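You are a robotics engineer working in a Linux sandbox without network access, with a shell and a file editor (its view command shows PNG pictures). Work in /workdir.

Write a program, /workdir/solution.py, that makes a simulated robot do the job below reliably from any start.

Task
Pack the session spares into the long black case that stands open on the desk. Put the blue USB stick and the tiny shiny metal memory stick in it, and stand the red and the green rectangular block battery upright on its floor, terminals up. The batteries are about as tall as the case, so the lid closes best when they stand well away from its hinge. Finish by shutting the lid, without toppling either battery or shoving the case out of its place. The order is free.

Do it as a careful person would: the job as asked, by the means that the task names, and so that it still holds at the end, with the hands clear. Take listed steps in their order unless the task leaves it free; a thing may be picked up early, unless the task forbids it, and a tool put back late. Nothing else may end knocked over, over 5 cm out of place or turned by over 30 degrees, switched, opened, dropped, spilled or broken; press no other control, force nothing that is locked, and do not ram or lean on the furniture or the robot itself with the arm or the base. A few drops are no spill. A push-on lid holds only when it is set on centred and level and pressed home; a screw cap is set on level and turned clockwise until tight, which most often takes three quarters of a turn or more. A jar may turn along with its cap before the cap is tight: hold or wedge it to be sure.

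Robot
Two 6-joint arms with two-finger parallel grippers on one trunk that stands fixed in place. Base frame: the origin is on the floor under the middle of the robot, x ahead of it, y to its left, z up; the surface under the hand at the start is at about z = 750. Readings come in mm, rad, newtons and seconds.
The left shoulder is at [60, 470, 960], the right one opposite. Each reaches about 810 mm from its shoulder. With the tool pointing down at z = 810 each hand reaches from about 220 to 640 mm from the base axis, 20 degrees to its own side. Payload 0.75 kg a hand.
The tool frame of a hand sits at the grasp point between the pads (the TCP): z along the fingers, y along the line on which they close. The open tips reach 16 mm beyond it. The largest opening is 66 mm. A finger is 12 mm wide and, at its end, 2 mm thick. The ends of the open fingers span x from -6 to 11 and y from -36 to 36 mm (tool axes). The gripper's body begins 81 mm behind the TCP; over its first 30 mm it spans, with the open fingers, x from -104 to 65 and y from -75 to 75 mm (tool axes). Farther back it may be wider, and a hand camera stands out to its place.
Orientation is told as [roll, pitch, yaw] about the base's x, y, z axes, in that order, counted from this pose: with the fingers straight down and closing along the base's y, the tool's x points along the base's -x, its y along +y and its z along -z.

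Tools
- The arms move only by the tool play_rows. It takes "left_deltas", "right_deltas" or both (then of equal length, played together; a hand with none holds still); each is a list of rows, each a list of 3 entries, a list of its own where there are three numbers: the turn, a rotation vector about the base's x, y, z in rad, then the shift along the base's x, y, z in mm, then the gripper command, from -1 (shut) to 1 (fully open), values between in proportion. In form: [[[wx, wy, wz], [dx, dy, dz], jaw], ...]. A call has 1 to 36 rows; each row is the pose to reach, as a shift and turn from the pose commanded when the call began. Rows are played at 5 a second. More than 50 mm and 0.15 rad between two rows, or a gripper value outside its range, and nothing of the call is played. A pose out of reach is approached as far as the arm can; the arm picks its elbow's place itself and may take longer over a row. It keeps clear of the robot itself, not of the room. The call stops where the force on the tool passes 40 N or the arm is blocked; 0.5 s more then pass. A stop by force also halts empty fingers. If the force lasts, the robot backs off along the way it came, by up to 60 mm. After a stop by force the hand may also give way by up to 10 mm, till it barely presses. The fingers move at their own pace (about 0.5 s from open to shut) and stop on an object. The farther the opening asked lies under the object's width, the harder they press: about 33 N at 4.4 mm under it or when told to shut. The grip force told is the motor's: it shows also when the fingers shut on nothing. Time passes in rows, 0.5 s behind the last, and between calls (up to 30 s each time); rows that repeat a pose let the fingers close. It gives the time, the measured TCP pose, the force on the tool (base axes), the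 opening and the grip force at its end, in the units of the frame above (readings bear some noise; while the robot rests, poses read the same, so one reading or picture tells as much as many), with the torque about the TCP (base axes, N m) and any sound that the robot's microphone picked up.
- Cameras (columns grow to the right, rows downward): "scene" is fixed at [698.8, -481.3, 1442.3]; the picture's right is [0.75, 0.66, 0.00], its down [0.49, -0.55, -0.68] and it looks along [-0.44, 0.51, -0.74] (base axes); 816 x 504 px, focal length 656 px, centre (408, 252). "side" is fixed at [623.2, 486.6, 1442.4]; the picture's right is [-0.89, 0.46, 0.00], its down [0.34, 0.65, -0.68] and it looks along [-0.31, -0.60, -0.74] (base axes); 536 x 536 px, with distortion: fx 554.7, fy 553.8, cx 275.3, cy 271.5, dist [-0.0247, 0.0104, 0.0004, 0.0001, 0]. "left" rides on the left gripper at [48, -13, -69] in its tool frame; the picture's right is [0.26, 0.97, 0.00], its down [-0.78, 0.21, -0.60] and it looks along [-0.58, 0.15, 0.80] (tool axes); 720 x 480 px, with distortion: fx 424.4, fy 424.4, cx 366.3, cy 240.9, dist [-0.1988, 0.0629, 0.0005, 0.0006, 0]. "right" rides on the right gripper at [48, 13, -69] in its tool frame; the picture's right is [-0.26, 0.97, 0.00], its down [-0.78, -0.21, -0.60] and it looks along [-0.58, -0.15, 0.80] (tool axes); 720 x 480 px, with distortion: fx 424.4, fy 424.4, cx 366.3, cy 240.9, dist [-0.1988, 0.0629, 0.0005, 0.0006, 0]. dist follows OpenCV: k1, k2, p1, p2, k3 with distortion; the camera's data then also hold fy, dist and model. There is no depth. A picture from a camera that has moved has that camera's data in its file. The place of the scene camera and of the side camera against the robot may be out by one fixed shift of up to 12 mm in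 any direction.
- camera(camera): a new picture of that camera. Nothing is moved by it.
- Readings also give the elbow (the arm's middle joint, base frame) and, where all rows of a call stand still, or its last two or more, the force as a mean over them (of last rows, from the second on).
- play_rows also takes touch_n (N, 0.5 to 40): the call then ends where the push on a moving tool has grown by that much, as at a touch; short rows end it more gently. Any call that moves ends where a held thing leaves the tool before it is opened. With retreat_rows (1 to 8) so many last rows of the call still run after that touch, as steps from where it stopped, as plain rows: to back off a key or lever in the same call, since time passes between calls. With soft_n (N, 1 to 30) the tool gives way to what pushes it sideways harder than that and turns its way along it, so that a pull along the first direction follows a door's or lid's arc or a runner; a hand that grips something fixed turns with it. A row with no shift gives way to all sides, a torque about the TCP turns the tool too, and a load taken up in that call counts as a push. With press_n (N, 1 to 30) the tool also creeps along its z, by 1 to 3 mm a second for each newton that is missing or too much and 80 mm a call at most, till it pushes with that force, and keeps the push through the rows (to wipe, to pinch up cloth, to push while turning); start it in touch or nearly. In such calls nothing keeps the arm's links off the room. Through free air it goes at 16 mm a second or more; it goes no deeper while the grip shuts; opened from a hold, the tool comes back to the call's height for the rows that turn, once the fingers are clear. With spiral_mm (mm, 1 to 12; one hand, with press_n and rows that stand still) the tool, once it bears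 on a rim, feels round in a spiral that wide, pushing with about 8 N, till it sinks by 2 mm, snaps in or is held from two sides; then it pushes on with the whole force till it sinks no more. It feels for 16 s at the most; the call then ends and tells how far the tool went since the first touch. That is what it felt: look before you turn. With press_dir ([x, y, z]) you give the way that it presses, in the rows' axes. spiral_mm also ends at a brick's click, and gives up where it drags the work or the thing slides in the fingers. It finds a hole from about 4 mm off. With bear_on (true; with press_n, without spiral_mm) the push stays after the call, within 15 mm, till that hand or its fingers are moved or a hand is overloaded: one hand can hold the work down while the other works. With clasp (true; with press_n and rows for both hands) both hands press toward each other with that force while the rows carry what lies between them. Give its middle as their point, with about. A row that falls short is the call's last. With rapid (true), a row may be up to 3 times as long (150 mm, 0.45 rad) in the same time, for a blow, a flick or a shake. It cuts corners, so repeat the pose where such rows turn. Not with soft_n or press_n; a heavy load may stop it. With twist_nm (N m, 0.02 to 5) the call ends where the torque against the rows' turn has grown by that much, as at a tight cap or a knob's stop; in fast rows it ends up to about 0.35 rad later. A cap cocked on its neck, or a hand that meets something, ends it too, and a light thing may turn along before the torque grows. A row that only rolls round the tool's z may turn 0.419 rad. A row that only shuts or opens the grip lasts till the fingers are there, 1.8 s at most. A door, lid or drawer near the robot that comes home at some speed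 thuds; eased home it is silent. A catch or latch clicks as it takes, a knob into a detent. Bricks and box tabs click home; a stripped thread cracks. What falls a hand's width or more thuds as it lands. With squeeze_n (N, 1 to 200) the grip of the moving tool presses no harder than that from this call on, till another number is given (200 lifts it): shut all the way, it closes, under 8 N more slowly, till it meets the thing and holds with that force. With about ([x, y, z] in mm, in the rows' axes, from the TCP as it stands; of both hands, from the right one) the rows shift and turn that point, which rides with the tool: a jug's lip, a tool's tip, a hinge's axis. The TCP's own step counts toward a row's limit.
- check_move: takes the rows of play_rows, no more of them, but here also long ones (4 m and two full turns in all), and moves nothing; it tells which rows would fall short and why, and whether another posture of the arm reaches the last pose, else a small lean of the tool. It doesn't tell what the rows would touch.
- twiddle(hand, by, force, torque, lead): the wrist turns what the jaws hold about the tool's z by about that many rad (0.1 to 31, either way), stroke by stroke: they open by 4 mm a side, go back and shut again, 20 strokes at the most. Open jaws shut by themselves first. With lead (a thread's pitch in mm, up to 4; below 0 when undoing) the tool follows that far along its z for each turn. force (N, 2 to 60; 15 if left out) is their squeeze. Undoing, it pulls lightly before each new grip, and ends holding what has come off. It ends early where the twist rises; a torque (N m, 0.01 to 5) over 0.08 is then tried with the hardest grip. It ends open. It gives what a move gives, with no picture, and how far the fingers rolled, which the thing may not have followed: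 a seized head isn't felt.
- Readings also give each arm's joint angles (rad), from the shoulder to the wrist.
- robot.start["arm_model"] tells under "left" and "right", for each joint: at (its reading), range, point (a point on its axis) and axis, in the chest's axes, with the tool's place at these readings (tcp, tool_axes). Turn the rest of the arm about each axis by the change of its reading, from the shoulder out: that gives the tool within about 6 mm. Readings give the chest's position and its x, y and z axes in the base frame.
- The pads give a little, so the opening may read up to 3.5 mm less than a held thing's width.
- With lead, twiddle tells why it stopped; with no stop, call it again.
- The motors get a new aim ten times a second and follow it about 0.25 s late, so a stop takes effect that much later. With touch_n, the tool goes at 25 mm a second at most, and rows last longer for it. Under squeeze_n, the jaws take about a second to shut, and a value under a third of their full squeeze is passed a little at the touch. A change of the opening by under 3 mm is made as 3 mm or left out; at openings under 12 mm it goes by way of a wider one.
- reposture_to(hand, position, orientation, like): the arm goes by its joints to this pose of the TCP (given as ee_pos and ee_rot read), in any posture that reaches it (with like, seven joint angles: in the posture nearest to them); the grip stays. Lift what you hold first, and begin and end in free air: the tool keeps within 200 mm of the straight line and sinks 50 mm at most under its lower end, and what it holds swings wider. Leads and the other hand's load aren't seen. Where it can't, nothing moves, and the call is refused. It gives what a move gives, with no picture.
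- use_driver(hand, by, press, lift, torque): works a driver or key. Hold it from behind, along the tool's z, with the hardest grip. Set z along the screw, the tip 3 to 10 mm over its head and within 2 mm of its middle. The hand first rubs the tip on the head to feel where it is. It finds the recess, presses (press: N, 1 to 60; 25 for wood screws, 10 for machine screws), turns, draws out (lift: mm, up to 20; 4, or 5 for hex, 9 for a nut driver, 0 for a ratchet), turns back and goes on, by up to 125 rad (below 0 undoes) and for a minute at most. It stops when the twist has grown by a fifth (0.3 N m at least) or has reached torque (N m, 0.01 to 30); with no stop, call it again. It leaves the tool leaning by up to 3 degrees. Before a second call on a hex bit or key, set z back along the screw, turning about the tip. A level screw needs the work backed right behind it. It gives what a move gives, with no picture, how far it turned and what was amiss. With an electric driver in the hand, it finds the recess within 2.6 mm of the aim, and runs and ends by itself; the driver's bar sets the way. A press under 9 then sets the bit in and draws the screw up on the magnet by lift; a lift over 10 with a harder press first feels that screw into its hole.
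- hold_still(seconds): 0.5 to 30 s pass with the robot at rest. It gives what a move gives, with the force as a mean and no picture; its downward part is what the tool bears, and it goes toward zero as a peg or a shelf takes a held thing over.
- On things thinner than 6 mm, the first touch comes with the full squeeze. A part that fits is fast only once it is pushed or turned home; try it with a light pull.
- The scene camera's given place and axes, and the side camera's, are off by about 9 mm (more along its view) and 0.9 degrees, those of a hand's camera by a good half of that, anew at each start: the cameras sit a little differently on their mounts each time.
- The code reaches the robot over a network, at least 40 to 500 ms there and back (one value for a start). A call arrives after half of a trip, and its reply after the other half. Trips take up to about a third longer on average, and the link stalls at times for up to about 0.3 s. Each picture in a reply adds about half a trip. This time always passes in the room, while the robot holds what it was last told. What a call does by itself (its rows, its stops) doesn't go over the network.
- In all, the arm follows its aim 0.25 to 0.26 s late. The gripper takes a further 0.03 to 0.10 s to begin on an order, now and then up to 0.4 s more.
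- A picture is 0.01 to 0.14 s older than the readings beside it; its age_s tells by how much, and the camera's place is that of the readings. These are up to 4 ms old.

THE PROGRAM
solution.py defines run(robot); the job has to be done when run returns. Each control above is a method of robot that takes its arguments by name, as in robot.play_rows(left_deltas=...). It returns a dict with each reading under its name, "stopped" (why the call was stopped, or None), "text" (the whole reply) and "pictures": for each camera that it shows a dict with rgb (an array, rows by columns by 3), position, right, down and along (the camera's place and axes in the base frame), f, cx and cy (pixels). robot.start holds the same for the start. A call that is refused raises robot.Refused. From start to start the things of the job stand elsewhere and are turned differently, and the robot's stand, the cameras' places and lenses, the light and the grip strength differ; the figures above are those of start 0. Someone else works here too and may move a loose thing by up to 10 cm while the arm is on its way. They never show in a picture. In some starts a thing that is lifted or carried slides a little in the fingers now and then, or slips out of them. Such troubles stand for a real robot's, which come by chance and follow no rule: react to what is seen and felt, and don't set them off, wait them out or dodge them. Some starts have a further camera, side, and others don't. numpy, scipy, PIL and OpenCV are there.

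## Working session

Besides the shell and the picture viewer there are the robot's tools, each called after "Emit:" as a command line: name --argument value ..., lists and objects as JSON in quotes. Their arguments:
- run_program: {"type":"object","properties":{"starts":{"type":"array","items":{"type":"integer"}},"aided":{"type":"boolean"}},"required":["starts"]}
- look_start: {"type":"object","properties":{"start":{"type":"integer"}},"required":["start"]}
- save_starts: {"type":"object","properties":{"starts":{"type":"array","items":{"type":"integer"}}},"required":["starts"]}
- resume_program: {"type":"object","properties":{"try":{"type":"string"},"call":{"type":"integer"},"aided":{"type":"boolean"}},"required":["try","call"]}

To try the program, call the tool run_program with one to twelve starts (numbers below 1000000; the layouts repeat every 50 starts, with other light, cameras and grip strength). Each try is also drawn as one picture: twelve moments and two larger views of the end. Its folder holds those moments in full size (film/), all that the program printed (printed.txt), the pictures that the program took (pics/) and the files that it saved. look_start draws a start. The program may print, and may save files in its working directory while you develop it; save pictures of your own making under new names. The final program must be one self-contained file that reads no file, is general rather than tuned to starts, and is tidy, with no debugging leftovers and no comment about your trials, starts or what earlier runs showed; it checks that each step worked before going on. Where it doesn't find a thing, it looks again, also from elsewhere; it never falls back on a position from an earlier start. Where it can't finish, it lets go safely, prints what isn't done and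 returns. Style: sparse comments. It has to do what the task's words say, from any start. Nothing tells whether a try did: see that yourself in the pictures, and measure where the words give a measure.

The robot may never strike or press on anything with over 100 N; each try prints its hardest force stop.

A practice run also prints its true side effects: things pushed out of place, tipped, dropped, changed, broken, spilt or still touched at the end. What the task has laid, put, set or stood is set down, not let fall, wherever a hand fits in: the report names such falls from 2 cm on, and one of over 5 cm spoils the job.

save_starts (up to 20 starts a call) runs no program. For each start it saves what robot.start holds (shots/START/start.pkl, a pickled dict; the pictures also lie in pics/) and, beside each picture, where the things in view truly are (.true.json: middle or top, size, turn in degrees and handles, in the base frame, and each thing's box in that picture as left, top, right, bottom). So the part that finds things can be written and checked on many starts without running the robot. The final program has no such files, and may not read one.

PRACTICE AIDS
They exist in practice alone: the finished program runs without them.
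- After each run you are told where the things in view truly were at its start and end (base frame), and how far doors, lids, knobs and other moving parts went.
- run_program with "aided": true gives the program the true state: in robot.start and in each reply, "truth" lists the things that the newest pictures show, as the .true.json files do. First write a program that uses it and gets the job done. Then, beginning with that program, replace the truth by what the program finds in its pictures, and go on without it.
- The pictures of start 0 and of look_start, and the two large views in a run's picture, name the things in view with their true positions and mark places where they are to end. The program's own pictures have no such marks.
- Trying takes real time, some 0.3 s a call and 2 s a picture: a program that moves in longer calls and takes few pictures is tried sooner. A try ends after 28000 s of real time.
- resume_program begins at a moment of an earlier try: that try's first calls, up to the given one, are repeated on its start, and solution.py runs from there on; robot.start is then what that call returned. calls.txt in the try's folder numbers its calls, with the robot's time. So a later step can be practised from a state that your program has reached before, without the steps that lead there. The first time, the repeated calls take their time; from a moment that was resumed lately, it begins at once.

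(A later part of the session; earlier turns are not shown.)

View /workdir/dev/m.png

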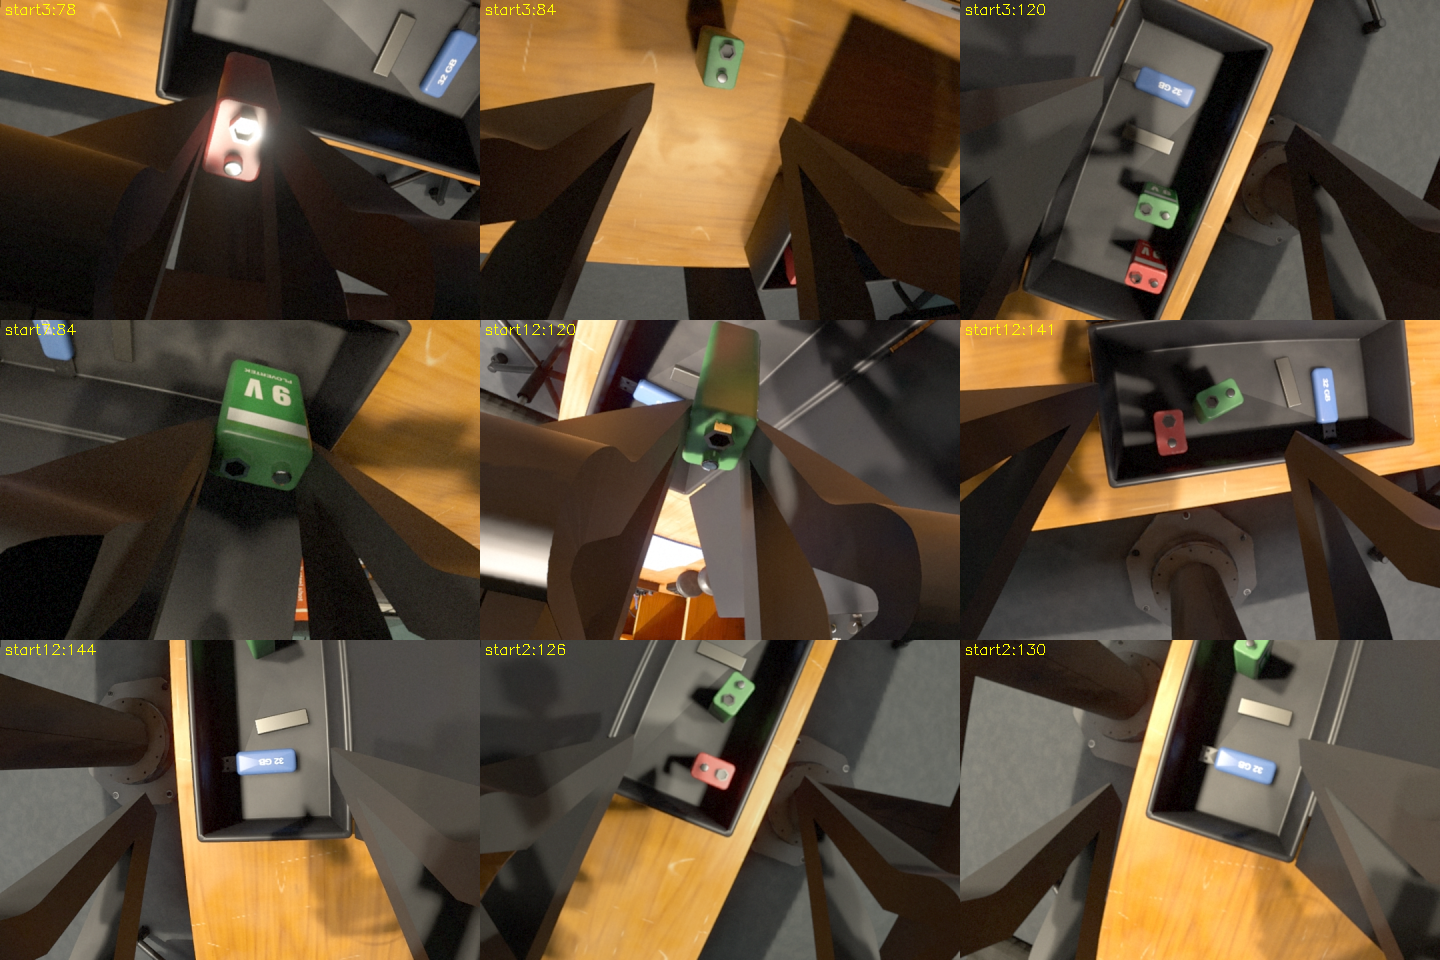

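```bash
cd /workdir; ls; wc -l src/*.py; cat mk.sh; cat src/a_geom.py src/b_view.py src/c_rig.py
```

```text
ba0.py
dev
devlib.py
devwrap.py
dv.py
e1.py
e2.py
e3.py
e4.py
e5.py
exp_base.py
exp_rig.py
fing.py
fit0.py
lag.py
lg.py
mk.sh
mlog.py
mont.py
pics
pv.py
runs
shots
solution.py
src
start0
t1.py
t2.py
t3.py
t4.py
t5.py
t6.py
t7.py
t8.py
tab.py
  191 src/a_geom.py
  350 src/b_view.py
  134 src/c_rig.py
  245 src/d_scene.py
  234 src/e_plan.py
  272 src/f_job.py
 1426 total
cd /workdir; cat src/[a-y]_*.py devwrap.py > solution.py; python -c "import ast;ast.parse(open('solution.py').read())"
"""Pack two sticks and two block batteries into the open case and shut its lid."""
import heapq
from itertools import islice

import cv2
import numpy as np
from scipy import ndimage
from scipy.sparse.csgraph import dijkstra
from scipy.spatial.transform import Rotation

DESK = 750.0
UP = np.array([0.0, 0.0, 1.0])
DOWNWARD = np.diag([-1.0, 1.0, -1.0])
CUBE = np.array([[a, b, c] for a in (-1, 1) for b in (-1, 1) for c in (-1, 1)], float)
HANDS = ("left", "right")
WIDEST = 66.0


def turn(vector):
    return Rotation.from_rotvec(vector).as_matrix()


def turn_of(matrix):
    return Rotation.from_matrix(matrix).as_rotvec()


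def yawed(angle):
    return turn(np.multiply.outer(angle, UP))


def pitched(angle):
    return turn(np.multiply.outer(angle, [0.0, 1.0, 0.0]))


def rolled(angle):
    return turn(np.multiply.outer(angle, [1.0, 0.0, 0.0]))


def combinations(*choices):
    return np.array(np.meshgrid(*choices), float).reshape(len(choices), -1)


def aimed(yaw, roll=0.0, pitch=0.0):
    """Tool attitude from angles in degrees, counted from fingers straight down."""
    return turn(np.radians([roll, pitch, 0.0])) @ yawed(np.radians(yaw)) @ DOWNWARD


def unit(v):
    return v / (np.linalg.norm(v, axis=-1, keepdims=True) + 1e-12)


def dot(a, b):
    return (a * b).sum(-1)


def apply(matrix, v):
    return (matrix @ v[..., None])[..., 0]


def skew(v):
    return np.cross(np.eye(3), v[..., None, :])


def proper(matrix):
    u, _, vt = np.linalg.svd(matrix)
    return u @ vt


def blur(image, sigma):
    return cv2.GaussianBlur(image, (0, 0), sigma)


def disk(radius):
    return cv2.getStructuringElement(cv2.MORPH_ELLIPSE, (2 * radius + 1, 2 * radius + 1))


def ramp(value, low, high):
    return np.clip((value - low) / (high - low), 0, 1)


class Box:
    """A solid block; its turn and centre may be stacks of several poses."""

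    def __init__(self, centre, size, R=np.eye(3)):
        self.centre, self.half, self.R = np.asarray(centre, float), np.asarray(size, float) / 2, R

    def moved(self, R, p):
        return Box(apply(R, self.centre) + p, 2 * self.half, R @ self.R)

    def grown(self, by):
        return Box(self.centre, 2 * (self.half + by), self.R)

    def corners(self):
        return self.centre + (CUBE * self.half) @ self.R.T

    def surface(self, step):
        grid = np.meshgrid(*[np.linspace(-1, 1, int(2 * half / step) + 2) for half in self.half])
        grid = np.stack(grid, -1).reshape(-1, 3)
        return self.centre + (grid[np.abs(grid).max(1) == 1] * self.half) @ self.R.T

    def distance(self, columns):
        """Distances of points, given as three rows of coordinates; 0 inside."""
        beyond = np.abs(self.R.T.astype(np.float32) @ columns - np.float32(self.centre @ self.R)[:, None])
        beyond = np.maximum(beyond - np.float32(self.half)[:, None], 0) ** 2
        return np.sqrt(beyond[0] + beyond[1] + beyond[2])

    def entry(self, origin, rays):
        """How far along each ray it is first met."""
        start, along = (origin - self.centre) @ self.R, rays @ self.R + 1e-9
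        near = ((-np.sign(along) * self.half - start) / along).max(-1)
        far = ((np.sign(along) * self.half - start) / along).min(-1)
        return np.where((near < far) & (far > 0), near, 1e4)


class Trouble(Exception):
    """A step did not go as planned."""


class Arm:
    """Kinematics of one arm, with the errors between its readings and its true pose."""

    JOINTS = [0, 1, 3, 4, 5, 6]
    SAGGING = [1, 2, 3, 4]

    def __init__(self, name, start):
        model = start["arm_model"][name]
        chest = np.array(start["chest position"])
        self.name = name
        self.side = 1 if name == "left" else -1
        self.at = np.array(model["at"])[self.JOINTS]
        self.range = np.array(model["range"])[self.JOINTS]
        self.axes = unit(np.array(model["axis"])[self.JOINTS])
        self.points = np.array(model["point"])[self.JOINTS] + chest
        self.tcp = np.array(model["tcp"]) + chest
        self.attitude = proper(np.array(model["tool_axes"]).T)
        self.shoulder, elbow, wrist = self.points[[1, 2, 4]]
        self.lengths = np.linalg.norm([elbow - self.shoulder, wrist - elbow, self.tcp - wrist], axis=1)
        self.signs = np.sign([self.axes[0, 2], 1, 1, self.axes[3] @ (wrist - elbow), 1,
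                              self.axes[5] @ self.attitude[:, 2]])
        self.zero = np.zeros(6)
        self.zero = self.at - self.solve(self.attitude, self.tcp)
        # joint offsets, sag under gravity, turn and shift of the camera on its mount
        self.errors = np.zeros(16)

    def chain(self, q):
        """Tool pose, joint axes and points on them, for joint angles q."""
        R = np.broadcast_to(np.eye(3), q.shape[:-1] + (3, 3))
        t = np.zeros(q.shape[:-1] + (3,))
        axes, points = [], []
        for k, (axis, point) in enumerate(zip(self.axes, self.points)):
            axes.append(R @ axis)
            points.append(R @ point + t)
            R = R @ turn(np.multiply.outer(q[..., k] - self.at[k], axis))
            t = points[-1] - R @ point
        return R @ self.attitude, R @ self.tcp + t, np.stack(axes, -2), np.stack(points, -2)

    def solve(self, R, p):
        """Elbow-up joint angles for a tool pose; NaN where it is out of reach."""
        upper, fore, hand = self.lengths
        z = R[..., 2]
        wrist = p - hand * z - self.shoulder
        azimuth = np.arctan2(wrist[..., 1], wrist[..., 0])
        span = np.linalg.norm(wrist, axis=-1)
        with np.errstate(invalid="ignore"):
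            lean = np.arccos(wrist[..., 2] / span) - np.arccos((upper ** 2 + span ** 2 - fore ** 2) / (2 * upper * span))
            bend = np.arccos((span ** 2 - upper ** 2 - fore ** 2) / (2 * upper * fore))
        c, s, slope = np.cos(azimuth), np.sin(azimuth), lean + bend
        forearm = np.stack([c * np.sin(slope), s * np.sin(slope), np.cos(slope)], -1)
        level = np.stack([-s, c, 0 * c], -1)
        hinge = unit(np.cross(forearm, z))
        roll = np.arctan2(dot(np.cross(level, hinge), forearm), dot(level, hinge))
        pitch = np.arccos(np.clip(dot(forearm, z), -1, 1))
        spin = np.arctan2(dot(np.cross(hinge, R[..., 1]), z), dot(hinge, R[..., 1]))
        return np.stack([azimuth, lean, bend, roll, pitch, spin], -1) * self.signs + self.zero

    def moments(self, q):
        R, p, axes, points = self.chain(q)
        weight = p - R @ [25.0, 0.0, 110.0]
        return dot(np.cross(weight[..., None, :] - points, -UP), axes) / 300

    def offsets(self, q):
        sag = np.zeros(6)
        sag[self.SAGGING] = self.errors[6:10]
        return self.errors[:6] + sag * self.moments(q)

    def true_pose(self, R, p, q):
        """Where something on the hand truly is that is read at (R, p) with joint angles q."""
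        read_R, read_p = self.chain(q)[:2]
        true_R, true_p = self.chain(q + self.offsets(q))[:2]
        change = true_R @ read_R.T
        return change @ R, change @ (p - read_p) + true_p


# Finger sections, from the tip back: distance, least and most x, inner and outer face.
FINGER = np.array([[0, -1, 9, 0, 2], [30, -12, 16, 3, 15], [52, -22, 27, 5, 25], [66, -27, 35, 5, 27],
                   [76, -27, 35, 5, 27], [97, -17, 25, 5, 29]], float)
TIP_X, TIP_Z = 4.0, 16.0
# rail, housing, camera and wrist of a gripper, in the tool frame
GRIPPER = [Box([0, 0, -94], [64, 150, 26]), Box([-68, 0, -105], [72, 44, 48]), Box([48, 0, -88], [34, 50, 40]),
           Box([0, 0, -165], [56, 56, 116])]
MAP_ORIGIN, MAP_SHAPE = np.array([180.0, -520.0]), (600, 1040)


def finger_points(gap, side, step=6.0):
    """Points along the edges of one finger, in the tool frame."""
    back = np.r_[np.arange(0, FINGER[-1, 0], step), FINGER[-1, 0]]
    x0, x1, y0, y1 = (np.interp(back, FINGER[:, 0], FINGER[:, k]) for k in range(1, 5))
    return np.vstack([np.c_[x, side * (gap / 2 + y), TIP_Z - back] for x in (x0, x1) for y in (y0, y1)])


def fingertip_outline(gap):
    """Points on the outline of both fingertips, and points just inside of each."""
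    s = np.linspace(2, 28, 14)[:, None]
    points, inner = [], []
    for side in (-1, 1):
        mirror = np.array([1, side, 1])
        end = np.array([8.97, gap / 2, TIP_Z]) - np.linspace(2, 7.8, 7)[:, None] * [1, 0, 0]
        rear = np.array([-0.87, gap / 2, TIP_Z]) + s * [-0.36, 0.1, -1]
        front = np.array([8.97, gap / 2 + 2.03, TIP_Z]) + s * [0.2, 0.43, -1]
        for edge in (end, rear, front):
            points.append(np.stack([edge, edge + unit(edge[1] - edge[0])], 1) * mirror)
            inner.append(np.tile(np.array([3, gap / 2 + 2, 4]) * mirror, (len(edge), 1)))
    return np.vstack(points), np.vstack(inner)


def sample(image, pixels, outside=0.0):
    """Bilinear values of an image at pixels of any shape."""
    flat = np.asarray(pixels, np.float32).reshape(-1, 2)
    padded = np.full((-len(flat) % 1024 + len(flat), 2), -9, np.float32)
    padded[:len(flat)] = flat
    values = cv2.remap(image, padded.reshape(-1, 1024, 2), None, cv2.INTER_LINEAR, borderValue=(outside,) * 4)
    return values.reshape((-1,) + image.shape[2:])[:len(flat)].reshape(pixels.shape[:-1] + image.shape[2:])


class View:
    """One picture, with the best known pose of its camera."""

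    def __init__(self, name, picture, reading, arm=None):
        self.name, self.arm = name, arm
        self.rgb = np.ascontiguousarray(picture["rgb"], np.uint8)
        self.focal = np.array([picture["f"], picture.get("fy", picture["f"])], float)
        self.centre = np.array([picture["cx"], picture["cy"]], float)
        self.dist = np.array(picture.get("dist", np.zeros(5)), float)
        self.read_R = proper(np.array([picture["right"], picture["down"], picture["along"]], float).T)
        self.read_t = np.array(picture["position"], float)
        self.R, self.t = self.read_R, self.read_t
        self.reading = reading
        if arm:
            self.q, self.gap = joints_of(reading, arm), reading[name + "_finger_gap"]
            self.tool_R, self.tool_p = read_pose(reading, arm)
        self.sort_colours()

    def pixels(self, local):
        """Pixels of points in the camera's own axes; far off the picture where they can't be seen."""
        depth = np.maximum(local[..., 2], 1e-3)
        x, y = local[..., 0] / depth, local[..., 1] / depth
        r2 = np.minimum(x * x + y * y, 2.5)
        k1, k2, p1, p2, k3 = self.dist
        k = 1 + r2 * (k1 + r2 * (k2 + r2 * k3))
        x, y = np.clip(x, -5, 5), np.clip(y, -5, 5)
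        bent = [x * k + 2 * p1 * x * y + p2 * (r2 + 2 * x * x), y * k + p1 * (r2 + 2 * y * y) + 2 * p2 * x * y]
        return np.stack(bent, -1) * self.focal + self.centre

    def project(self, points):
        return self.pixels((points - self.t) @ self.R)

    def rays(self, pixels):
        K = np.array([[self.focal[0], 0, self.centre[0]], [0, self.focal[1], self.centre[1]], [0, 0, 1]])
        flat = cv2.undistortPointsIter(np.array(pixels, float).reshape(-1, 1, 2), K, self.dist, None, None, (3, 30, 1e-8))
        return np.c_[flat.reshape(-1, 2), np.ones(len(flat))] @ self.R.T

    def on_level(self, pixels, z):
        rays = self.rays(pixels)
        return self.t + rays * ((z - self.t[2]) / np.minimum(rays[:, 2:], -1e-3))

    def sort_colours(self):
        """How much each pixel is of each paint. Wood, grey and blue lie on one curve of hues."""
        light, warm, red = colours_of(blur(self.rgb.astype(np.float32), 0.9))
        off_curve = red - np.interp(warm - red, [-0.6, 0, 0.5, 0.9, 1.3, 2], [-0.45, 0.02, 0.29, 0.46, 0.53, 0.57])
        wood = np.interp(light, [1.5, 2.4, 4.3, 4.9, 5.15, 5.55], [0.8, 1.45, 1.4, 1.05, 0.72, 0.22])
        paints = {"red": ramp(off_curve - np.interp(light, [2.4, 3.0, 3.4], [0.6, 0.2, 0.05]), 0.03, 0.33),
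                  "green": ramp(-off_curve - np.interp(light, [1.5, 2.4, 4.7, 5.0], [0.3, 0, 0, 0.18]), 0.05, 0.27),
                  "blue": ramp(-warm, 0.0, 0.28) * ramp(light, 2.0, 2.8),
                  "pale": ramp(warm / wood, 0.9, 0.4)}
        paints["grey"] = paints["pale"] * (1 - np.max([paints[name] for name in ("red", "green", "blue")], axis=0))
        paints["black"] = (paints["grey"] + ramp(light, 4.9, 2.9)) / 2
        self.paints = {name: (255 * paint).astype(np.uint8) for name, paint in paints.items()}
        for name in ("red", "green", "blue"):
            self.paints[name] = cv2.morphologyEx(self.paints[name], cv2.MORPH_CLOSE, disk(4 if self.arm else 2))

    def cover(self, solids, grow=0):
        """Mask of the pixels that convex solids cover; each is given by points on its edges."""
        mask = np.zeros(self.rgb.shape[:2], np.uint8)
        for points in solids:
            local = (points - self.t) @ self.R
            local = local[local[:, 2] > 2]
            if len(local) < 3:
                continue
            flat = np.clip(local[:, :2] / local[:, 2:], -30, 30).astype(np.float32)
            hull = cv2.convexHull(flat)[:, 0]
            rim = (hull[:, None] + np.linspace(0, 1, 16)[:, None] * (np.roll(hull, -1, 0) - hull)[:, None]).reshape(-1, 2)
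            rim *= np.minimum(1, 4.5 / (np.abs(rim).max(1, keepdims=True) + 1e-6))
            outline = self.pixels(np.c_[rim, np.ones(len(rim))])
            cv2.fillPoly(mask, [np.round(outline * 8).astype(np.int32)], 1, shift=3)
        return (cv2.dilate(mask, disk(grow)) if grow else mask) > 0

    def own_fingers(self, grow=6):
        if not self.arm:
            return np.zeros(self.rgb.shape[:2], bool)
        R, p = self.arm.true_pose(self.tool_R, self.tool_p, self.q)
        fingers = [finger_points(self.gap, side) for side in (-1, 1)]
        parts = [f[(f[:, 2] <= near) & (f[:, 2] >= far)] for f in fingers for near, far in ((16, -27), (-25, -90))]
        return self.cover([part @ R.T + p for part in parts], grow)

    def flatten(self, image, z=DESK, outside=0.0):
        """The image as seen from above on a level plane, at one pixel per mm."""
        rows, cols = MAP_SHAPE
        x, y = np.meshgrid(np.arange(-4, rows + 4, 4) + 1.5, np.arange(-4, cols + 4, 4) + 1.5, indexing="ij")
        coarse = self.project(np.stack([x + MAP_ORIGIN[0], y + MAP_ORIGIN[1], np.full(x.shape, z)], -1))
        fine = cv2.resize(coarse.astype(np.float32), None, fx=4, fy=4)[4:-4, 4:-4]
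        return cv2.remap(image, fine, None, cv2.INTER_LINEAR, borderValue=(outside,) * 4)

    def find_grain(self):
        """Fine texture of the bare desk, flattened, and where there is any."""
< truncated lines 369-424 >
... shift = np.linalg.solve(sharp, [(n[2, 1] - n[0, 1]) / 2, (n[1, 2] - n[1, 0]) / 2])
        if np.abs(shift).max() < 1.2:
            found.append([i, j, i + y - reach + shift[0], j + x - reach + shift[1], *np.linalg.cholesky(sharp).T.ravel()])
    if len(found) < 9:
        return None
    found = np.array(found)
    mapping, good = cv2.findHomography(found[:, :2], found[:, 2:4], cv2.RANSAC, 1.5 + reach / 30)
    if mapping is None or good.sum() < max(9 + reach // 12, 0.3 * len(found)):
        return None
    if np.abs(mapping[:2, :2] - np.eye(2)).max() > 0.9:
        return None
    found = found[good.ravel() > 0]
    rays = [(np.c_[spot + MAP_ORIGIN, np.full(len(spot), DESK)] - view.grain_pose[1]) @ view.grain_pose[0]
            for view, spot in ((a, found[:, :2]), (b, found[:, 2:4]))]
    return rays[0], rays[1], 4 * found[:, 4:].reshape(-1, 2, 2)


class Calibration:
    """Finds the errors of the arms and cameras from the desk's grain and the fingertips in the pictures."""

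    ARM_SPREAD = np.r_[0.03, 0.006, 0.008, 0.06, 0.05, 0.08, [0.007] * 4, [0.006] * 3, [4.0] * 3]
    FIXED_SPREAD = np.r_[[0.011] * 3, [8.0] * 3]
    HAND_SPREAD = np.r_[[0.002] * 3, [0.6] * 3]

    def __init__(self, arms):
        self.arms = arms
        self.views, self.matches, self.tips = [], {}, {}
        self.values = np.zeros(32)
        self.spread = np.tile(self.ARM_SPREAD, 2)
        self.doubt = self.spread

    def add(self, view):
        twins = [v for v in self.views if v.name == view.name and not v.arm]
        view.slot = twins[0].slot if twins else len(self.values)
        if not twins:
            self.values = np.r_[self.values, np.zeros(6)]
            self.spread = np.r_[self.spread, self.HAND_SPREAD if view.arm else self.FIXED_SPREAD]
        self.views.append(view)
        self.place(view)

    def place(self, view):
        """Set a view's pose from the present values; returns how it changes with them."""
        R, t = view.read_R, view.read_t
        change = np.zeros((6, len(self.values)))
        change[:, view.slot:view.slot + 6] = np.eye(6)
        if view.arm:
            arm, first = view.arm, 16 * HANDS.index(view.name)
            R, t = arm.true_pose(turn(view.tool_R @ arm.errors[10:13]) @ R, t + view.tool_R @ arm.errors[13:], view.q)
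            tool, _, axes, points = arm.chain(view.q + arm.offsets(view.q))
            twists = np.hstack([axes, np.cross(axes, t - points)]).T
            change[:, first:first + 6] = twists
            change[:, first + 6:first + 10] = (twists * arm.moments(view.q))[:, arm.SAGGING]
            change[:3, first + 10:first + 13] = change[3:, first + 13:first + 16] = tool
        slack = self.values[view.slot:view.slot + 6]
        view.R, view.t = turn(slack[:3]) @ R, t + slack[3:]
        return change

    def solve(self, rounds):
        count = len(self.views)
        for _ in range(rounds):
            change = np.vstack([self.place(view) for view in self.views])
            normal, slope = np.zeros((6 * count, 6 * count)), np.zeros(6 * count)
            for (i, j), (rays_i, rays_j, weight) in self.matches.items():
                (spot_i, move_i), (spot_j, move_j) = self.hits(self.views[i], rays_i), self.hits(self.views[j], rays_j)
                miss = apply(weight, spot_i - spot_j)
                moves = weight @ np.concatenate([move_i, -move_j], 2)
                # misses count against the cameras' heights, or the whole scene would shrink
                moves[..., [5, 11]] -= miss[..., None] / (self.views[i].t[2] + self.views[j].t[2] - 2 * DESK)
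                trusted = (moves / (1 + dot(miss, miss))[:, None, None]).reshape(-1, 12)
                index = np.r_[6 * i:6 * i + 6, 6 * j:6 * j + 6]
                normal[np.ix_(index, index)] += trusted.T @ moves.reshape(-1, 12)
                slope[index] += trusted.T @ miss.ravel()
            normal = change.T @ normal @ change + np.diag(self.spread ** -2.0)
            slope = change.T @ slope + self.values / self.spread ** 2
            for name, (information, mount) in self.tips.items():
                index = np.arange(10, 16) + 16 * HANDS.index(name)
                normal[np.ix_(index, index)] += information
                slope[index] += information @ (self.values[index] - mount)
            self.values = self.values - np.linalg.solve(normal, slope)
            for k, name in enumerate(HANDS):
                self.arms[name].errors = self.values[16 * k:16 * k + 16]
        self.doubt = np.sqrt(np.diag(np.linalg.inv(normal)))
        for view in self.views:
            self.place(view)

    @staticmethod
    def hits(view, rays):
        rays = rays @ view.R.T
        rays = rays * ((DESK - view.t[2]) / rays[:, 2:])
        onto = np.concatenate([np.broadcast_to(np.eye(2), (len(rays), 2, 2)), -rays[:, :2, None] / rays[:, 2:, None]], 2)
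        return (view.t + rays)[:, :2], np.concatenate([-onto @ skew(rays), onto], 2)

    def link(self, i, reach, partners, twists=(0,)):
        view = self.views[i]
        others = [j for j, v in enumerate(self.views) if j != i and hasattr(v, "bare") and v.slot != view.slot]
        shared = {j: (view.bare[::4, ::4] & self.views[j].bare[::4, ::4]).sum() for j in others}
        for j in sorted(others, key=shared.get, reverse=True)[:partners]:
            if (j, i) in self.matches or shared[j] < 150:
                continue
            found = [match_grain(view, self.views[j], reach, twist) for twist in twists]
            found = [match for match in found if match]
            if found:
                self.matches[i, j] = max(found, key=lambda match: len(match[0]))

    def support(self, i):
        return sum(len(match[0]) for pair, match in self.matches.items() if i in pair)

    def restart(self):
        """Calibrate from all pictures so far, however far off the poses still are."""
        for name in HANDS:
            self.find_fingertips(name)
        for reach, twists in ((52, (-5, 0, 5)), (20, (0,)), (5, (0,))):
            self.solve(1)
            self.matches = {}
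            for view in self.views:
                view.find_grain()
            for i in range(len(self.views)):
                self.link(i, reach, 5, twists)
            self.solve(12)

    def refine(self, view):
        view.find_grain()
        self.link(self.views.index(view), 8, 4)
        self.solve(3)

    def find_fingertips(self, name):
        """Where the camera sits on the hand, from the outline of the open fingers."""
        views = [v for v in self.views if v.name == name and v.gap > 60]
        view = views[0]
        given_R = Rotation.from_matrix([v.tool_R.T @ v.read_R for v in views]).mean().as_matrix()
        given_t = np.median([v.tool_R.T @ (v.read_t - v.tool_p) for v in views], axis=0)
        edges, inner = fingertip_outline(np.median([v.gap for v in views]))
        light = np.sqrt(blur(np.percentile([v.rgb[..., 0] for v in views], 85, axis=0).astype(np.float32), 0.8))

        def seen(mount, points):
            return view.pixels((points - given_t - mount[..., None, 3:]) @ turn(mount[..., :3]) @ given_R)

        mount = np.zeros(6)
        along = unit(seen(mount, edges[:, 1]) - seen(mount, edges[:, 0]))
        across = np.c_[-along[:, 1], along[:, 0]]
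        across *= np.sign(dot(across, seen(mount, edges[:, 0]) - seen(mount, inner)))[:, None]
        steps = np.arange(-13, 13.1, 0.75)
        shifts = np.stack(np.meshgrid(steps, steps, steps[::2]), -1).reshape(-1, 3)
        shifts = np.c_[0 * shifts, shifts]
        spots = seen(shifts, edges[:, 0])
        rise = sample(light, spots + 3 * across) - sample(light, spots - 3 * across)
        mount = shifts[np.clip(rise, -2, 4).mean(1).argmax()]
        nudges = np.diag([1e-4] * 3 + [1e-2] * 3)
        for reach in (5, 3, 2, 2):
            offsets = np.arange(-reach - 0.5, reach + 0.6, 0.25)
            spots = seen(mount, edges[:, 0])
            profile = sample(light, spots[:, None] + offsets[:, None] * across[:, None]) ** 2
            rise = profile[:, 4:] - profile[:, :-4]
            peak = np.maximum(rise - 0.6 * rise.max(1, keepdims=True), 0) + 1e-6
            miss = dot(peak, offsets[2:-2]) / peak.sum(1)
            weight = (rise.max(1) > 10) / (1 + (3 * miss / reach) ** 2)
            moves = (dot(seen(mount + nudges, edges[:, 0]) - spots, across) / nudges.sum(1)[:, None]).T
            information = moves.T * weight @ moves
            prior = np.diag(self.ARM_SPREAD[10:] ** -2.0)
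            mount = mount + np.linalg.solve(information + prior, moves.T @ (weight * miss) - prior @ mount)
        if weight.mean() > 0.4:
            self.tips[name] = information, mount


class Rig:
    """Moves the arms along paths of true joint angles, and takes calibrated pictures."""

    # how far a joint trails its command: by friction, and by its share of the hand's weight
    FRICTION = np.array([3, 16.5, 6.5, 2.4, 3, 4]) / 1000
    SAG = np.array([0, -16, -3, -19, -14, 0]) / 1000

    def __init__(self, robot):
        self.robot, self.reading = robot, robot.start
        self.arms = {name: Arm(name, robot.start) for name in HANDS}
        self.calibration = Calibration(self.arms)
        self.fixed = [name for name in robot.start["pictures"] if name not in HANDS]
        self.clicked = False
        for arm in self.arms.values():
            arm.opening, arm.way = WIDEST, np.zeros(6)
            self.track(arm)
        for name in HANDS:
            self.calibration.add(View(name, robot.start["pictures"][name], self.reading, self.arms[name]))

    def track(self, arm):
        """Reckon the commanded pose from the readings of an arm that rests in free air."""
        arm.goal = joints_of(self.reading, arm)
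        arm.command = arm.goal + self.FRICTION * arm.way + self.SAG * arm.moments(arm.goal)

    def joints(self, arm):
        q = joints_of(self.reading, arm)
        return q + arm.offsets(q)

    def pose(self, arm):
        return arm.chain(self.joints(arm))[:2]

    def other(self, arm):
        return next(other for other in self.arms.values() if other is not arm)

    def gap(self, arm):
        return self.reading[arm.name + "_finger_gap"]

    def commands(self, arm, path, step):
        """Commanded joint angles, row by row, that make the arm follow a path."""
        commands, way = [arm.command], arm.way
        goals = resample(arm, np.vstack([arm.goal, path - arm.offsets(path)]), step, min(step / 200, 0.11))
        for goal, change in zip(goals[1:], np.diff(goals, axis=0)):
            way = np.clip(way + change / 0.002, -1, 1)
            commands.append(goal + self.FRICTION * way + self.SAG * arm.moments(goal))
        arm.goal, arm.way = goals[-1], way
        return resample(arm, np.array(commands), 45, 0.135)[1:]

    def send(self, rows):
        try:
            self.reading = self.robot.play_rows(**{arm.name + "_deltas": deltas for arm, deltas in rows.items()})
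        except self.robot.Refused as refusal:
            raise Trouble(f"a move was refused: {refusal}")
        self.clicked |= "click" in str(self.reading.get("heard"))
        if self.reading["stopped"]:
            for arm in rows:
                arm.goal = arm.command = joints_of(self.reading, arm)
                arm.way = np.clip(-self.SAG * arm.moments(arm.goal) / self.FRICTION, -1, 1)
            raise Trouble(self.reading["stopped"])

    def move(self, paths, step=25.0, touching=False):
        """Play paths, with rows at most step mm apart; a move that ends touching keeps its push."""
        commands = {arm: self.commands(arm, np.atleast_2d(path), step) for arm, path in paths.items()}
        count = max(map(len, commands.values())) + 1
        for first in range(0, count, 36):
            rows = {}
            for arm, qs in commands.items():
                part = qs[np.minimum(np.arange(first, min(first + 36, count)), len(qs) - 1)]
                R, p = arm.chain(np.vstack([arm.command, part]))[:2]
                rows[arm] = [[list(w), list(d), jaw_of(arm.opening)] for w, d in zip(turn_of(R[1:] @ R[0].T), p[1:] - p[0])]
                arm.command = part[-1]
            self.send(rows)
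            for arm in paths:
                if np.linalg.norm(arm.chain(arm.command)[1] - read_pose(self.reading, arm)[1]) > 45:
                    self.track(arm)
                    raise Trouble(f"the {arm.name} arm fell short")
        if not touching:
            for arm in paths:
                self.track(arm)

    def settle(self, arm, q, within=1.2):
        R, p = arm.chain(q)[:2]
        for _ in range(3):
            now_R, now_p = self.pose(arm)
            if np.linalg.norm(now_p - p) < within and np.linalg.norm(turn_of(now_R @ R.T)) < within / 100:
                break
            self.move({arm: q}, 8)

    def grip(self, arm, opening, rows=3):
        openings = np.r_[np.linspace(self.gap(arm), opening, rows + 1)[1:], opening]
        arm.opening = opening
        self.send({arm: [[[0.0] * 3, [0.0] * 3, jaw_of(width)] for width in openings]})

    def look(self, name, refine=True):
        picture = self.robot.camera(camera=name)["pictures"][name]
        view = View(name, picture, self.reading, self.arms.get(name))
        self.calibration.add(view)
        if refine and view.arm:
            self.calibration.refine(view)
        return view

    def rest(self, arm):
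        return arm.solve(aimed(-45 * arm.side), np.array([320, 380 * arm.side, DESK + 215]))

    def survey(self):
        """Look at the desk from several sides, calibrate with the pictures, and return those that could be placed."""
        arms, views = list(self.arms.values()), self.calibration.views
        calibrated = bool(self.calibration.matches)
        first = len(views) * calibrated
        for x, y, yaw, pitch in ((370, 230, 0, 0), (450, 250, 80, 0), (560, 230, 150, -20)):
            self.move({arm: arm.solve(aimed(-yaw * arm.side, 0, pitch), np.array([x, y * arm.side, DESK + 215]))
                       for arm in arms})
            for name in HANDS:
                self.look(name, calibrated)
        self.move({arm: self.rest(arm) for arm in arms})
        for name in list(HANDS) + self.fixed:
            self.look(name, calibrated)
        if calibrated:
            return views[first:]
        self.calibration.restart()
        return [view for i, view in enumerate(views) if self.calibration.support(i)]


def jaw_of(opening):
    return float(np.clip(2 * opening / WIDEST - 1, -1, 1))


def resample(arm, path, step, angle):
    """A path of joint angles, filled in so that the tool's steps stay under a length and an angle."""
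    R, p = arm.chain(path)[:2]
    turns = np.maximum(np.linalg.norm(turn_of(R[1:] @ R[:-1].transpose(0, 2, 1)), axis=1), 0.7 * np.abs(np.diff(path, axis=0)).max(1))
    counts = np.maximum(np.linalg.norm(np.diff(p, axis=0), axis=1) / step, turns / angle).astype(int) + 1
    return np.vstack([path[:1]] + [np.linspace(a, b, n + 1)[1:] for a, b, n in zip(path, path[1:], counts)])
```

```bash
cd /workdir; cat src/d_scene.py
```

```text
FLOOR, RIM = DESK + 5, DESK + 52
HINGE = np.array([50.0, 0.0, RIM])
LID_WIDTH, LID_OPEN = 104.0, np.radians(115)
CELL = 6


def outline_of(half):
    """Points on a block's twelve edges: place, direction, the two faces met there, and length stood for."""
    rows = []
    for a, b, c in ((0, 1, 2), (1, 2, 0), (2, 0, 1)):
        count = min(int(half[a] / 3.5) + 1, 10)
        for t in 0.85 * ((2 * np.arange(count) + 1) / count - 1):
            for first in (np.eye(3)[b], -np.eye(3)[b]):
                for second in (np.eye(3)[c], -np.eye(3)[c]):
                    rows.append(np.r_[(t * np.eye(3)[a] + first + second) * half, np.eye(3)[a], first, second, 2 * half[a] / count])
    rows = np.array(rows)
    return rows[:, :3], rows[:, 3:6], rows[:, 6:9], rows[:, 9:12], rows[:, 12]


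def contrast(view, box, outline, paint, reach, behind_case):
    """How much more paint lies inside than outside of a block's outline, by point; with weights and normals."""
    points, along, first, second, length = outline
    eye = (view.t - box.centre)[:, None] @ box.R
    normals = np.cross(along, unit(points - eye))
    weight = length * np.linalg.norm(normals, axis=-1) * ((dot(first, eye - points) > 0) != (dot(second, eye - points) > 0))
    normals = unit(normals) * np.sign(dot(normals, first + second))[..., None]
    to_camera = box.R.transpose(0, 2, 1) @ view.R
    local = (points - eye) @ to_camera
    pixels = view.pixels(local)
    outward = view.pixels(local + normals @ to_camera) - pixels
    scale = np.linalg.norm(outward, axis=-1, keepdims=True)
    weight = weight * np.minimum(scale[..., 0], 3) * (sample(view.clear, pixels) > 0)
    if behind_case:
        weight = weight * (sample(view.depth, pixels / 3) > local[..., 2] - 3)
    outward = unit(outward) * np.maximum(reach * scale, 1.5)
    shades = sample(view.paints[paint], pixels + np.multiply.outer([-1, -0.4, 0.4, 1], outward)).astype(float)
    return (shades[0] + shades[1] - shades[2] - shades[3]) / 510, weight, normals


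class Fit:
    """Fits blocks, made from a few numbers by a function, to the outlines of one paint in several views."""

    def __init__(self, blocks, views, paint, behind_case=True, lowest=0.0):
        self.blocks, self.views, self.paint, self.behind_case, self.lowest = blocks, views, paint, behind_case, lowest
        self.outlines = None

    def terms(self, guesses, reach):
        boxes = self.blocks(guesses)
        self.outlines = self.outlines or [outline_of(box.half) for box in boxes]
        terms = []
        for box, outline in zip(boxes, self.outlines):
            high = box.centre[:, 2:] + box.R[:, 2] @ outline[0].T > self.lowest
            for view in self.views:
                rise, weight, normals = contrast(view, box, outline, self.paint, reach, self.behind_case)
                terms.append((rise, weight * high, normals))
        return [np.concatenate(part, 1) for part in zip(*terms)]

    def scores(self, guesses, reach):
        rise, weight, _ = self.terms(guesses, reach)
        return dot(rise, weight) / (weight.sum(1) + 0.3 * weight.sum(1).max() + 10)

    def best(self, guesses, reach):
        return guesses[self.scores(guesses, reach).argmax()]

    def polish(self, guess, steps, reaches):
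        """Climb by ever finer steps; steps are given for a reach of one mm."""
        moves = combinations(*[[0, -1, 1]] * len(guess)).T
        moves = moves[np.abs(moves).sum(1) <= 3] * steps
        for reach in reaches:
            for _ in range(6):
                before, guess = guess, self.best(guess + reach * moves, max(reach, 1.5))
                if np.array_equal(before, guess):
                    break
        return guess

    def quality(self, guess):
        """From 0 to 1: how well the outline shows, its worst side counting for half; and how much of it is in view."""
        rise, weight, normals = (part[0] for part in self.terms(guess[None], 4.0))
        sides = np.hstack([normals[:, :2], -normals[:, :2]]).argmax(1)
        by_side = (np.bincount(sides, rise * weight, 4) + 2) / (np.bincount(sides, weight, 4) + 5)
        return (rise @ weight / (weight.sum() + 15) + by_side.min()) / 2, weight.sum()


class Case:
    """The case: its x runs from the front to the hinge, and its lid's angle is 0 when shut."""

    def __init__(self, numbers):
        x, y, yaw, self.angle = self.numbers = np.asarray(numbers, float)
        self.R, self.p = yawed(yaw), np.array([x, y, 0 * x]).T

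    def opened(self, angle):
        return self if angle is None else Case([*self.numbers[:3], angle])

    def point(self, local):
        return np.asarray(local, float) @ self.R.T + self.p

    def local(self, points):
        return (points - self.p) @ self.R

    def body(self):
        return Box([0, 0, (DESK + RIM) / 2], [100, 220, RIM - DESK]).moved(self.R, self.p)

    def lid(self):
        shut = Box([-LID_WIDTH / 2, 0, 3], [LID_WIDTH, 220, 6])
        return shut.moved(pitched(self.angle), HINGE).moved(self.R, self.p)

    def walls(self):
        walls = [Box([47.5 * a, 107.5 * b, (DESK + RIM) / 2], [5 + 95 * abs(b), 5 + 215 * abs(a), RIM - DESK])
                 for a, b in ((1, 0), (-1, 0), (0, 1), (0, -1))]
        return [wall.moved(self.R, self.p) for wall in walls]

    def holds(self, point):
        return bool((np.abs(self.local(np.r_[point[:2], 0])[:2]) < [45, 105]).all())


class Thing:
    """One of the things to pack. shown is the size of its upper part that has the paint."""

    def __init__(self, name, paint, size, shown, standing=False):
        self.name, self.paint, self.size, self.shown, self.standing = name, paint, np.array(size, float), shown, standing
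        self.postures = [np.eye(3), rolled(np.pi / 2), pitched(np.pi / 2)][:3 if standing else 1]
        self.box, self.packed = None, False

    def height(self, posture):
        return np.abs(posture[2]) @ self.size

    def posture(self):
        return max(self.postures, key=lambda posture: abs(posture[2] @ self.box.R[2]))

    def settled(self, box, base):
        """Its block after it is let go on a level; a stick let go at a slant lies down flat."""
        R = box.R if self.standing else yawed(np.arctan2(box.R[1, 0], box.R[0, 0]))
        return Box([*box.centre[:2], base + self.height(R) / 2], self.size, R)


class Scene:
    """What is known of the desk, from the views."""

    def __init__(self, rig):
        self.rig, self.case, self.clutter = rig, None, None
        self.things = [Thing("the red battery", "red", [26, 18, 48], [25.5, 17, 46], True),
                       Thing("the green battery", "green", [26, 18, 48], [25, 17, 46], True),
                       Thing("the USB stick", "blue", [70, 18, 9], [44, 16.5, 2]),
                       Thing("the memory stick", "grey", [40, 12, 5], [39.5, 11.5, 0.2])]

    def mask_robot(self, view):
        solids = []
        for arm in self.rig.arms.values():
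            if arm is not view.arm:
                q = joints_of(view.reading, arm)
                R, p, _, points = arm.chain(q + arm.offsets(q))
                gap = view.reading[arm.name + "_finger_gap"]
                parts = [finger_points(gap, side) for side in (-1, 1)] + [box.corners() for box in GRIPPER]
                solids += [part @ R.T + p for part in parts]
                solids += [np.vstack([points[k] + 38 * CUBE, points[k + 1] + 38 * CUBE]) for k in (1, 2, 3)]
        clear = ~(view.own_fingers(8) | view.cover(solids, 3))
        view.clear = cv2.erode(clear.astype(np.uint8), disk(3), borderValue=0)
        rows, cols = np.mgrid[:clear.shape[0]:3, :clear.shape[1]:3]
        view.sight = view.rays(np.c_[cols.ravel(), rows.ravel()]).reshape(rows.shape + (3,)).astype(np.float32)

    def mask_case(self, view):
        depth = np.min([box.entry(view.t, view.sight) for box in self.case.walls() + [self.case.lid()]], axis=0)
        view.depth = cv2.erode(depth.astype(np.float32), disk(1))

    def case_fit(self, views):
        def blocks(guesses):
            case = Case(guesses.T)
            return [case.body().grown(-0.75), case.lid().grown(-0.75)]
        return Fit(blocks, views, "black", False, RIM - 7)

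    def find_case(self, views, centre, radius, angle):
        """The best fitting case within a radius, with its lid at an angle, and how well it fits."""
        def blocks(guesses):
            case = Case(guesses.T)
            return [Box([0, 0, RIM - 1], [100, 220, 2]).moved(case.R, case.p), case.lid()]

        rough, fine = Fit(blocks, views, "grey", False), self.case_fit(views)
        steps = np.arange(-radius, radius + 1, 20)
        grid = combinations(centre[0] + steps, centre[1] + steps, [-0.3, 0, 0.3], [angle]).T
        guess = rough.polish(rough.best(grid, 22), [1, 1, 0.006, 0], [12, 6, 3])
        guess = fine.polish(guess, [1, 1, 0.006, 0], [3, 1.5, 0.7])
        return Case(guess), fine.scores(guess[None], 4.0)[0]

    def fit_thing(self, thing, posture, spot, views):
        """The thing in one posture near a spot: how well it fits, how much of it is in view, and its block."""
        base, height = FLOOR if self.case.holds(spot) else DESK, thing.height(posture)
        level = base + (height / 2 - posture[2, 2] if thing.standing else 0.6 * height)
        fit = Fit(lambda g: [Box(np.insert(g[:, :2], 2, level, 1), thing.shown, yawed(g[:, 2]) @ posture)], views, thing.paint)
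        guess = np.r_[spot[:2], 0]
        for shift, count, reach in ((7, 8, 7), (3, 12, 3)):
            guess = fit.best(guess + combinations([-shift, 0, shift], [-shift, 0, shift], np.arange(count) * np.pi / count).T, reach)
            guess = fit.polish(guess, [1, 1, 0.05], [reach / 2, reach / 4, 0.5][:2 + (reach < 5)])
        return (*fit.quality(guess), Box([*guess[:2], base + height / 2], thing.size, yawed(guess[2]) @ posture))

    def spots(self, paint, level, views, centre, radius):
        """Small patches of a paint on a level plane, the likeliest first."""
        total, weight = np.zeros(MAP_SHAPE, np.float32), np.full(MAP_SHAPE, 0.5, np.float32)
        for view in views:
            open_sight = (level - view.t[2]) / np.minimum(view.sight[..., 2], -1e-3) < view.depth
            seen = view.clear * cv2.resize(open_sight.astype(np.uint8), view.clear.shape[::-1])
            total += view.flatten(view.paints[paint] * seen, level) / np.float32(255)
            weight += view.flatten(seen, level)
        share = (total / weight) ** 2
        patchy = blur(share, 4) - blur(share, 13)
        peaks = np.argwhere((patchy == cv2.dilate(patchy, np.ones((25, 25)))) & (patchy > 0.03))
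        peaks = peaks[np.argsort(-patchy[tuple(peaks.T)])] + MAP_ORIGIN
        return peaks[np.linalg.norm(peaks - centre[:2], axis=1) < radius]

    def search(self, thing, views, centre, radius):
        """Candidates for a thing, the best first."""
        found = []
        for posture in thing.postures:
            spots = self.spots(thing.paint, DESK + 0.65 * thing.height(posture), views, centre, radius)
            found += [self.fit_thing(thing, posture, spot, views) for spot in spots[:10 if thing.paint == "grey" else 3]]
        return sorted(found, key=lambda item: -item[0])

    def map_clutter(self, views):
        """Distances to whatever else stands on the desk, on a coarse grid: space that no view sees the desk through."""
        known = [box.corners() for box in [self.case.body(), self.case.lid()] + [t.box for t in self.things if t.box]]
        marks = []
        for view in views:
            odd = (np.max([view.paints[name] for name in ("grey", "red", "green")], axis=0) > 70) & (view.paints["blue"] < 128)
            fresh = view.clear * ~view.cover(known, 6)
            marks.append(np.dstack([fresh * odd, fresh * ~odd, fresh]).astype(np.uint8))
        levels = []
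        for height in CELL * np.arange(0.5, 22):
            odd, bare, _ = np.moveaxis(sum(view.flatten(mark, DESK + height)[CELL // 2::CELL, CELL // 2::CELL]
                                           for view, mark in zip(views, marks)), -1, 0)
            if not levels:
                patches = ndimage.label((bare > 1) & (bare > 3 * odd))[0]
                desk = (patches == 1 + np.bincount(patches.ravel())[1:].argmax()).astype(np.uint8)
                below = cv2.fillConvexPoly(0 * desk, cv2.convexHull(cv2.findNonZero(desk)), 1)
                below = cv2.erode(below, disk(2))
            filled = (odd >= 2) & (odd > 1.5 * bare) if height < 40 else (odd >= 2) & (odd > 4 * bare)
            levels.append(filled & (below > 0))
            below = cv2.dilate(np.any(levels[-3:], axis=0).astype(np.uint8), disk(1))
        filled = np.logical_or.accumulate(levels[::-1])[::-1]
        self.clutter = CELL * (ndimage.distance_transform_edt(~np.pad(filled, ((0, 8), (0, 0), (0, 0)))) - 0.5)
        return filled

    def clutter_distance(self, columns):
        x, y, z = ((columns - np.float32([*MAP_ORIGIN, DESK])[:, None]) / CELL).astype(np.int32)
        return self.clutter.ravel()[np.ravel_multi_index((z, x, y), self.clutter.shape, "clip")]
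```

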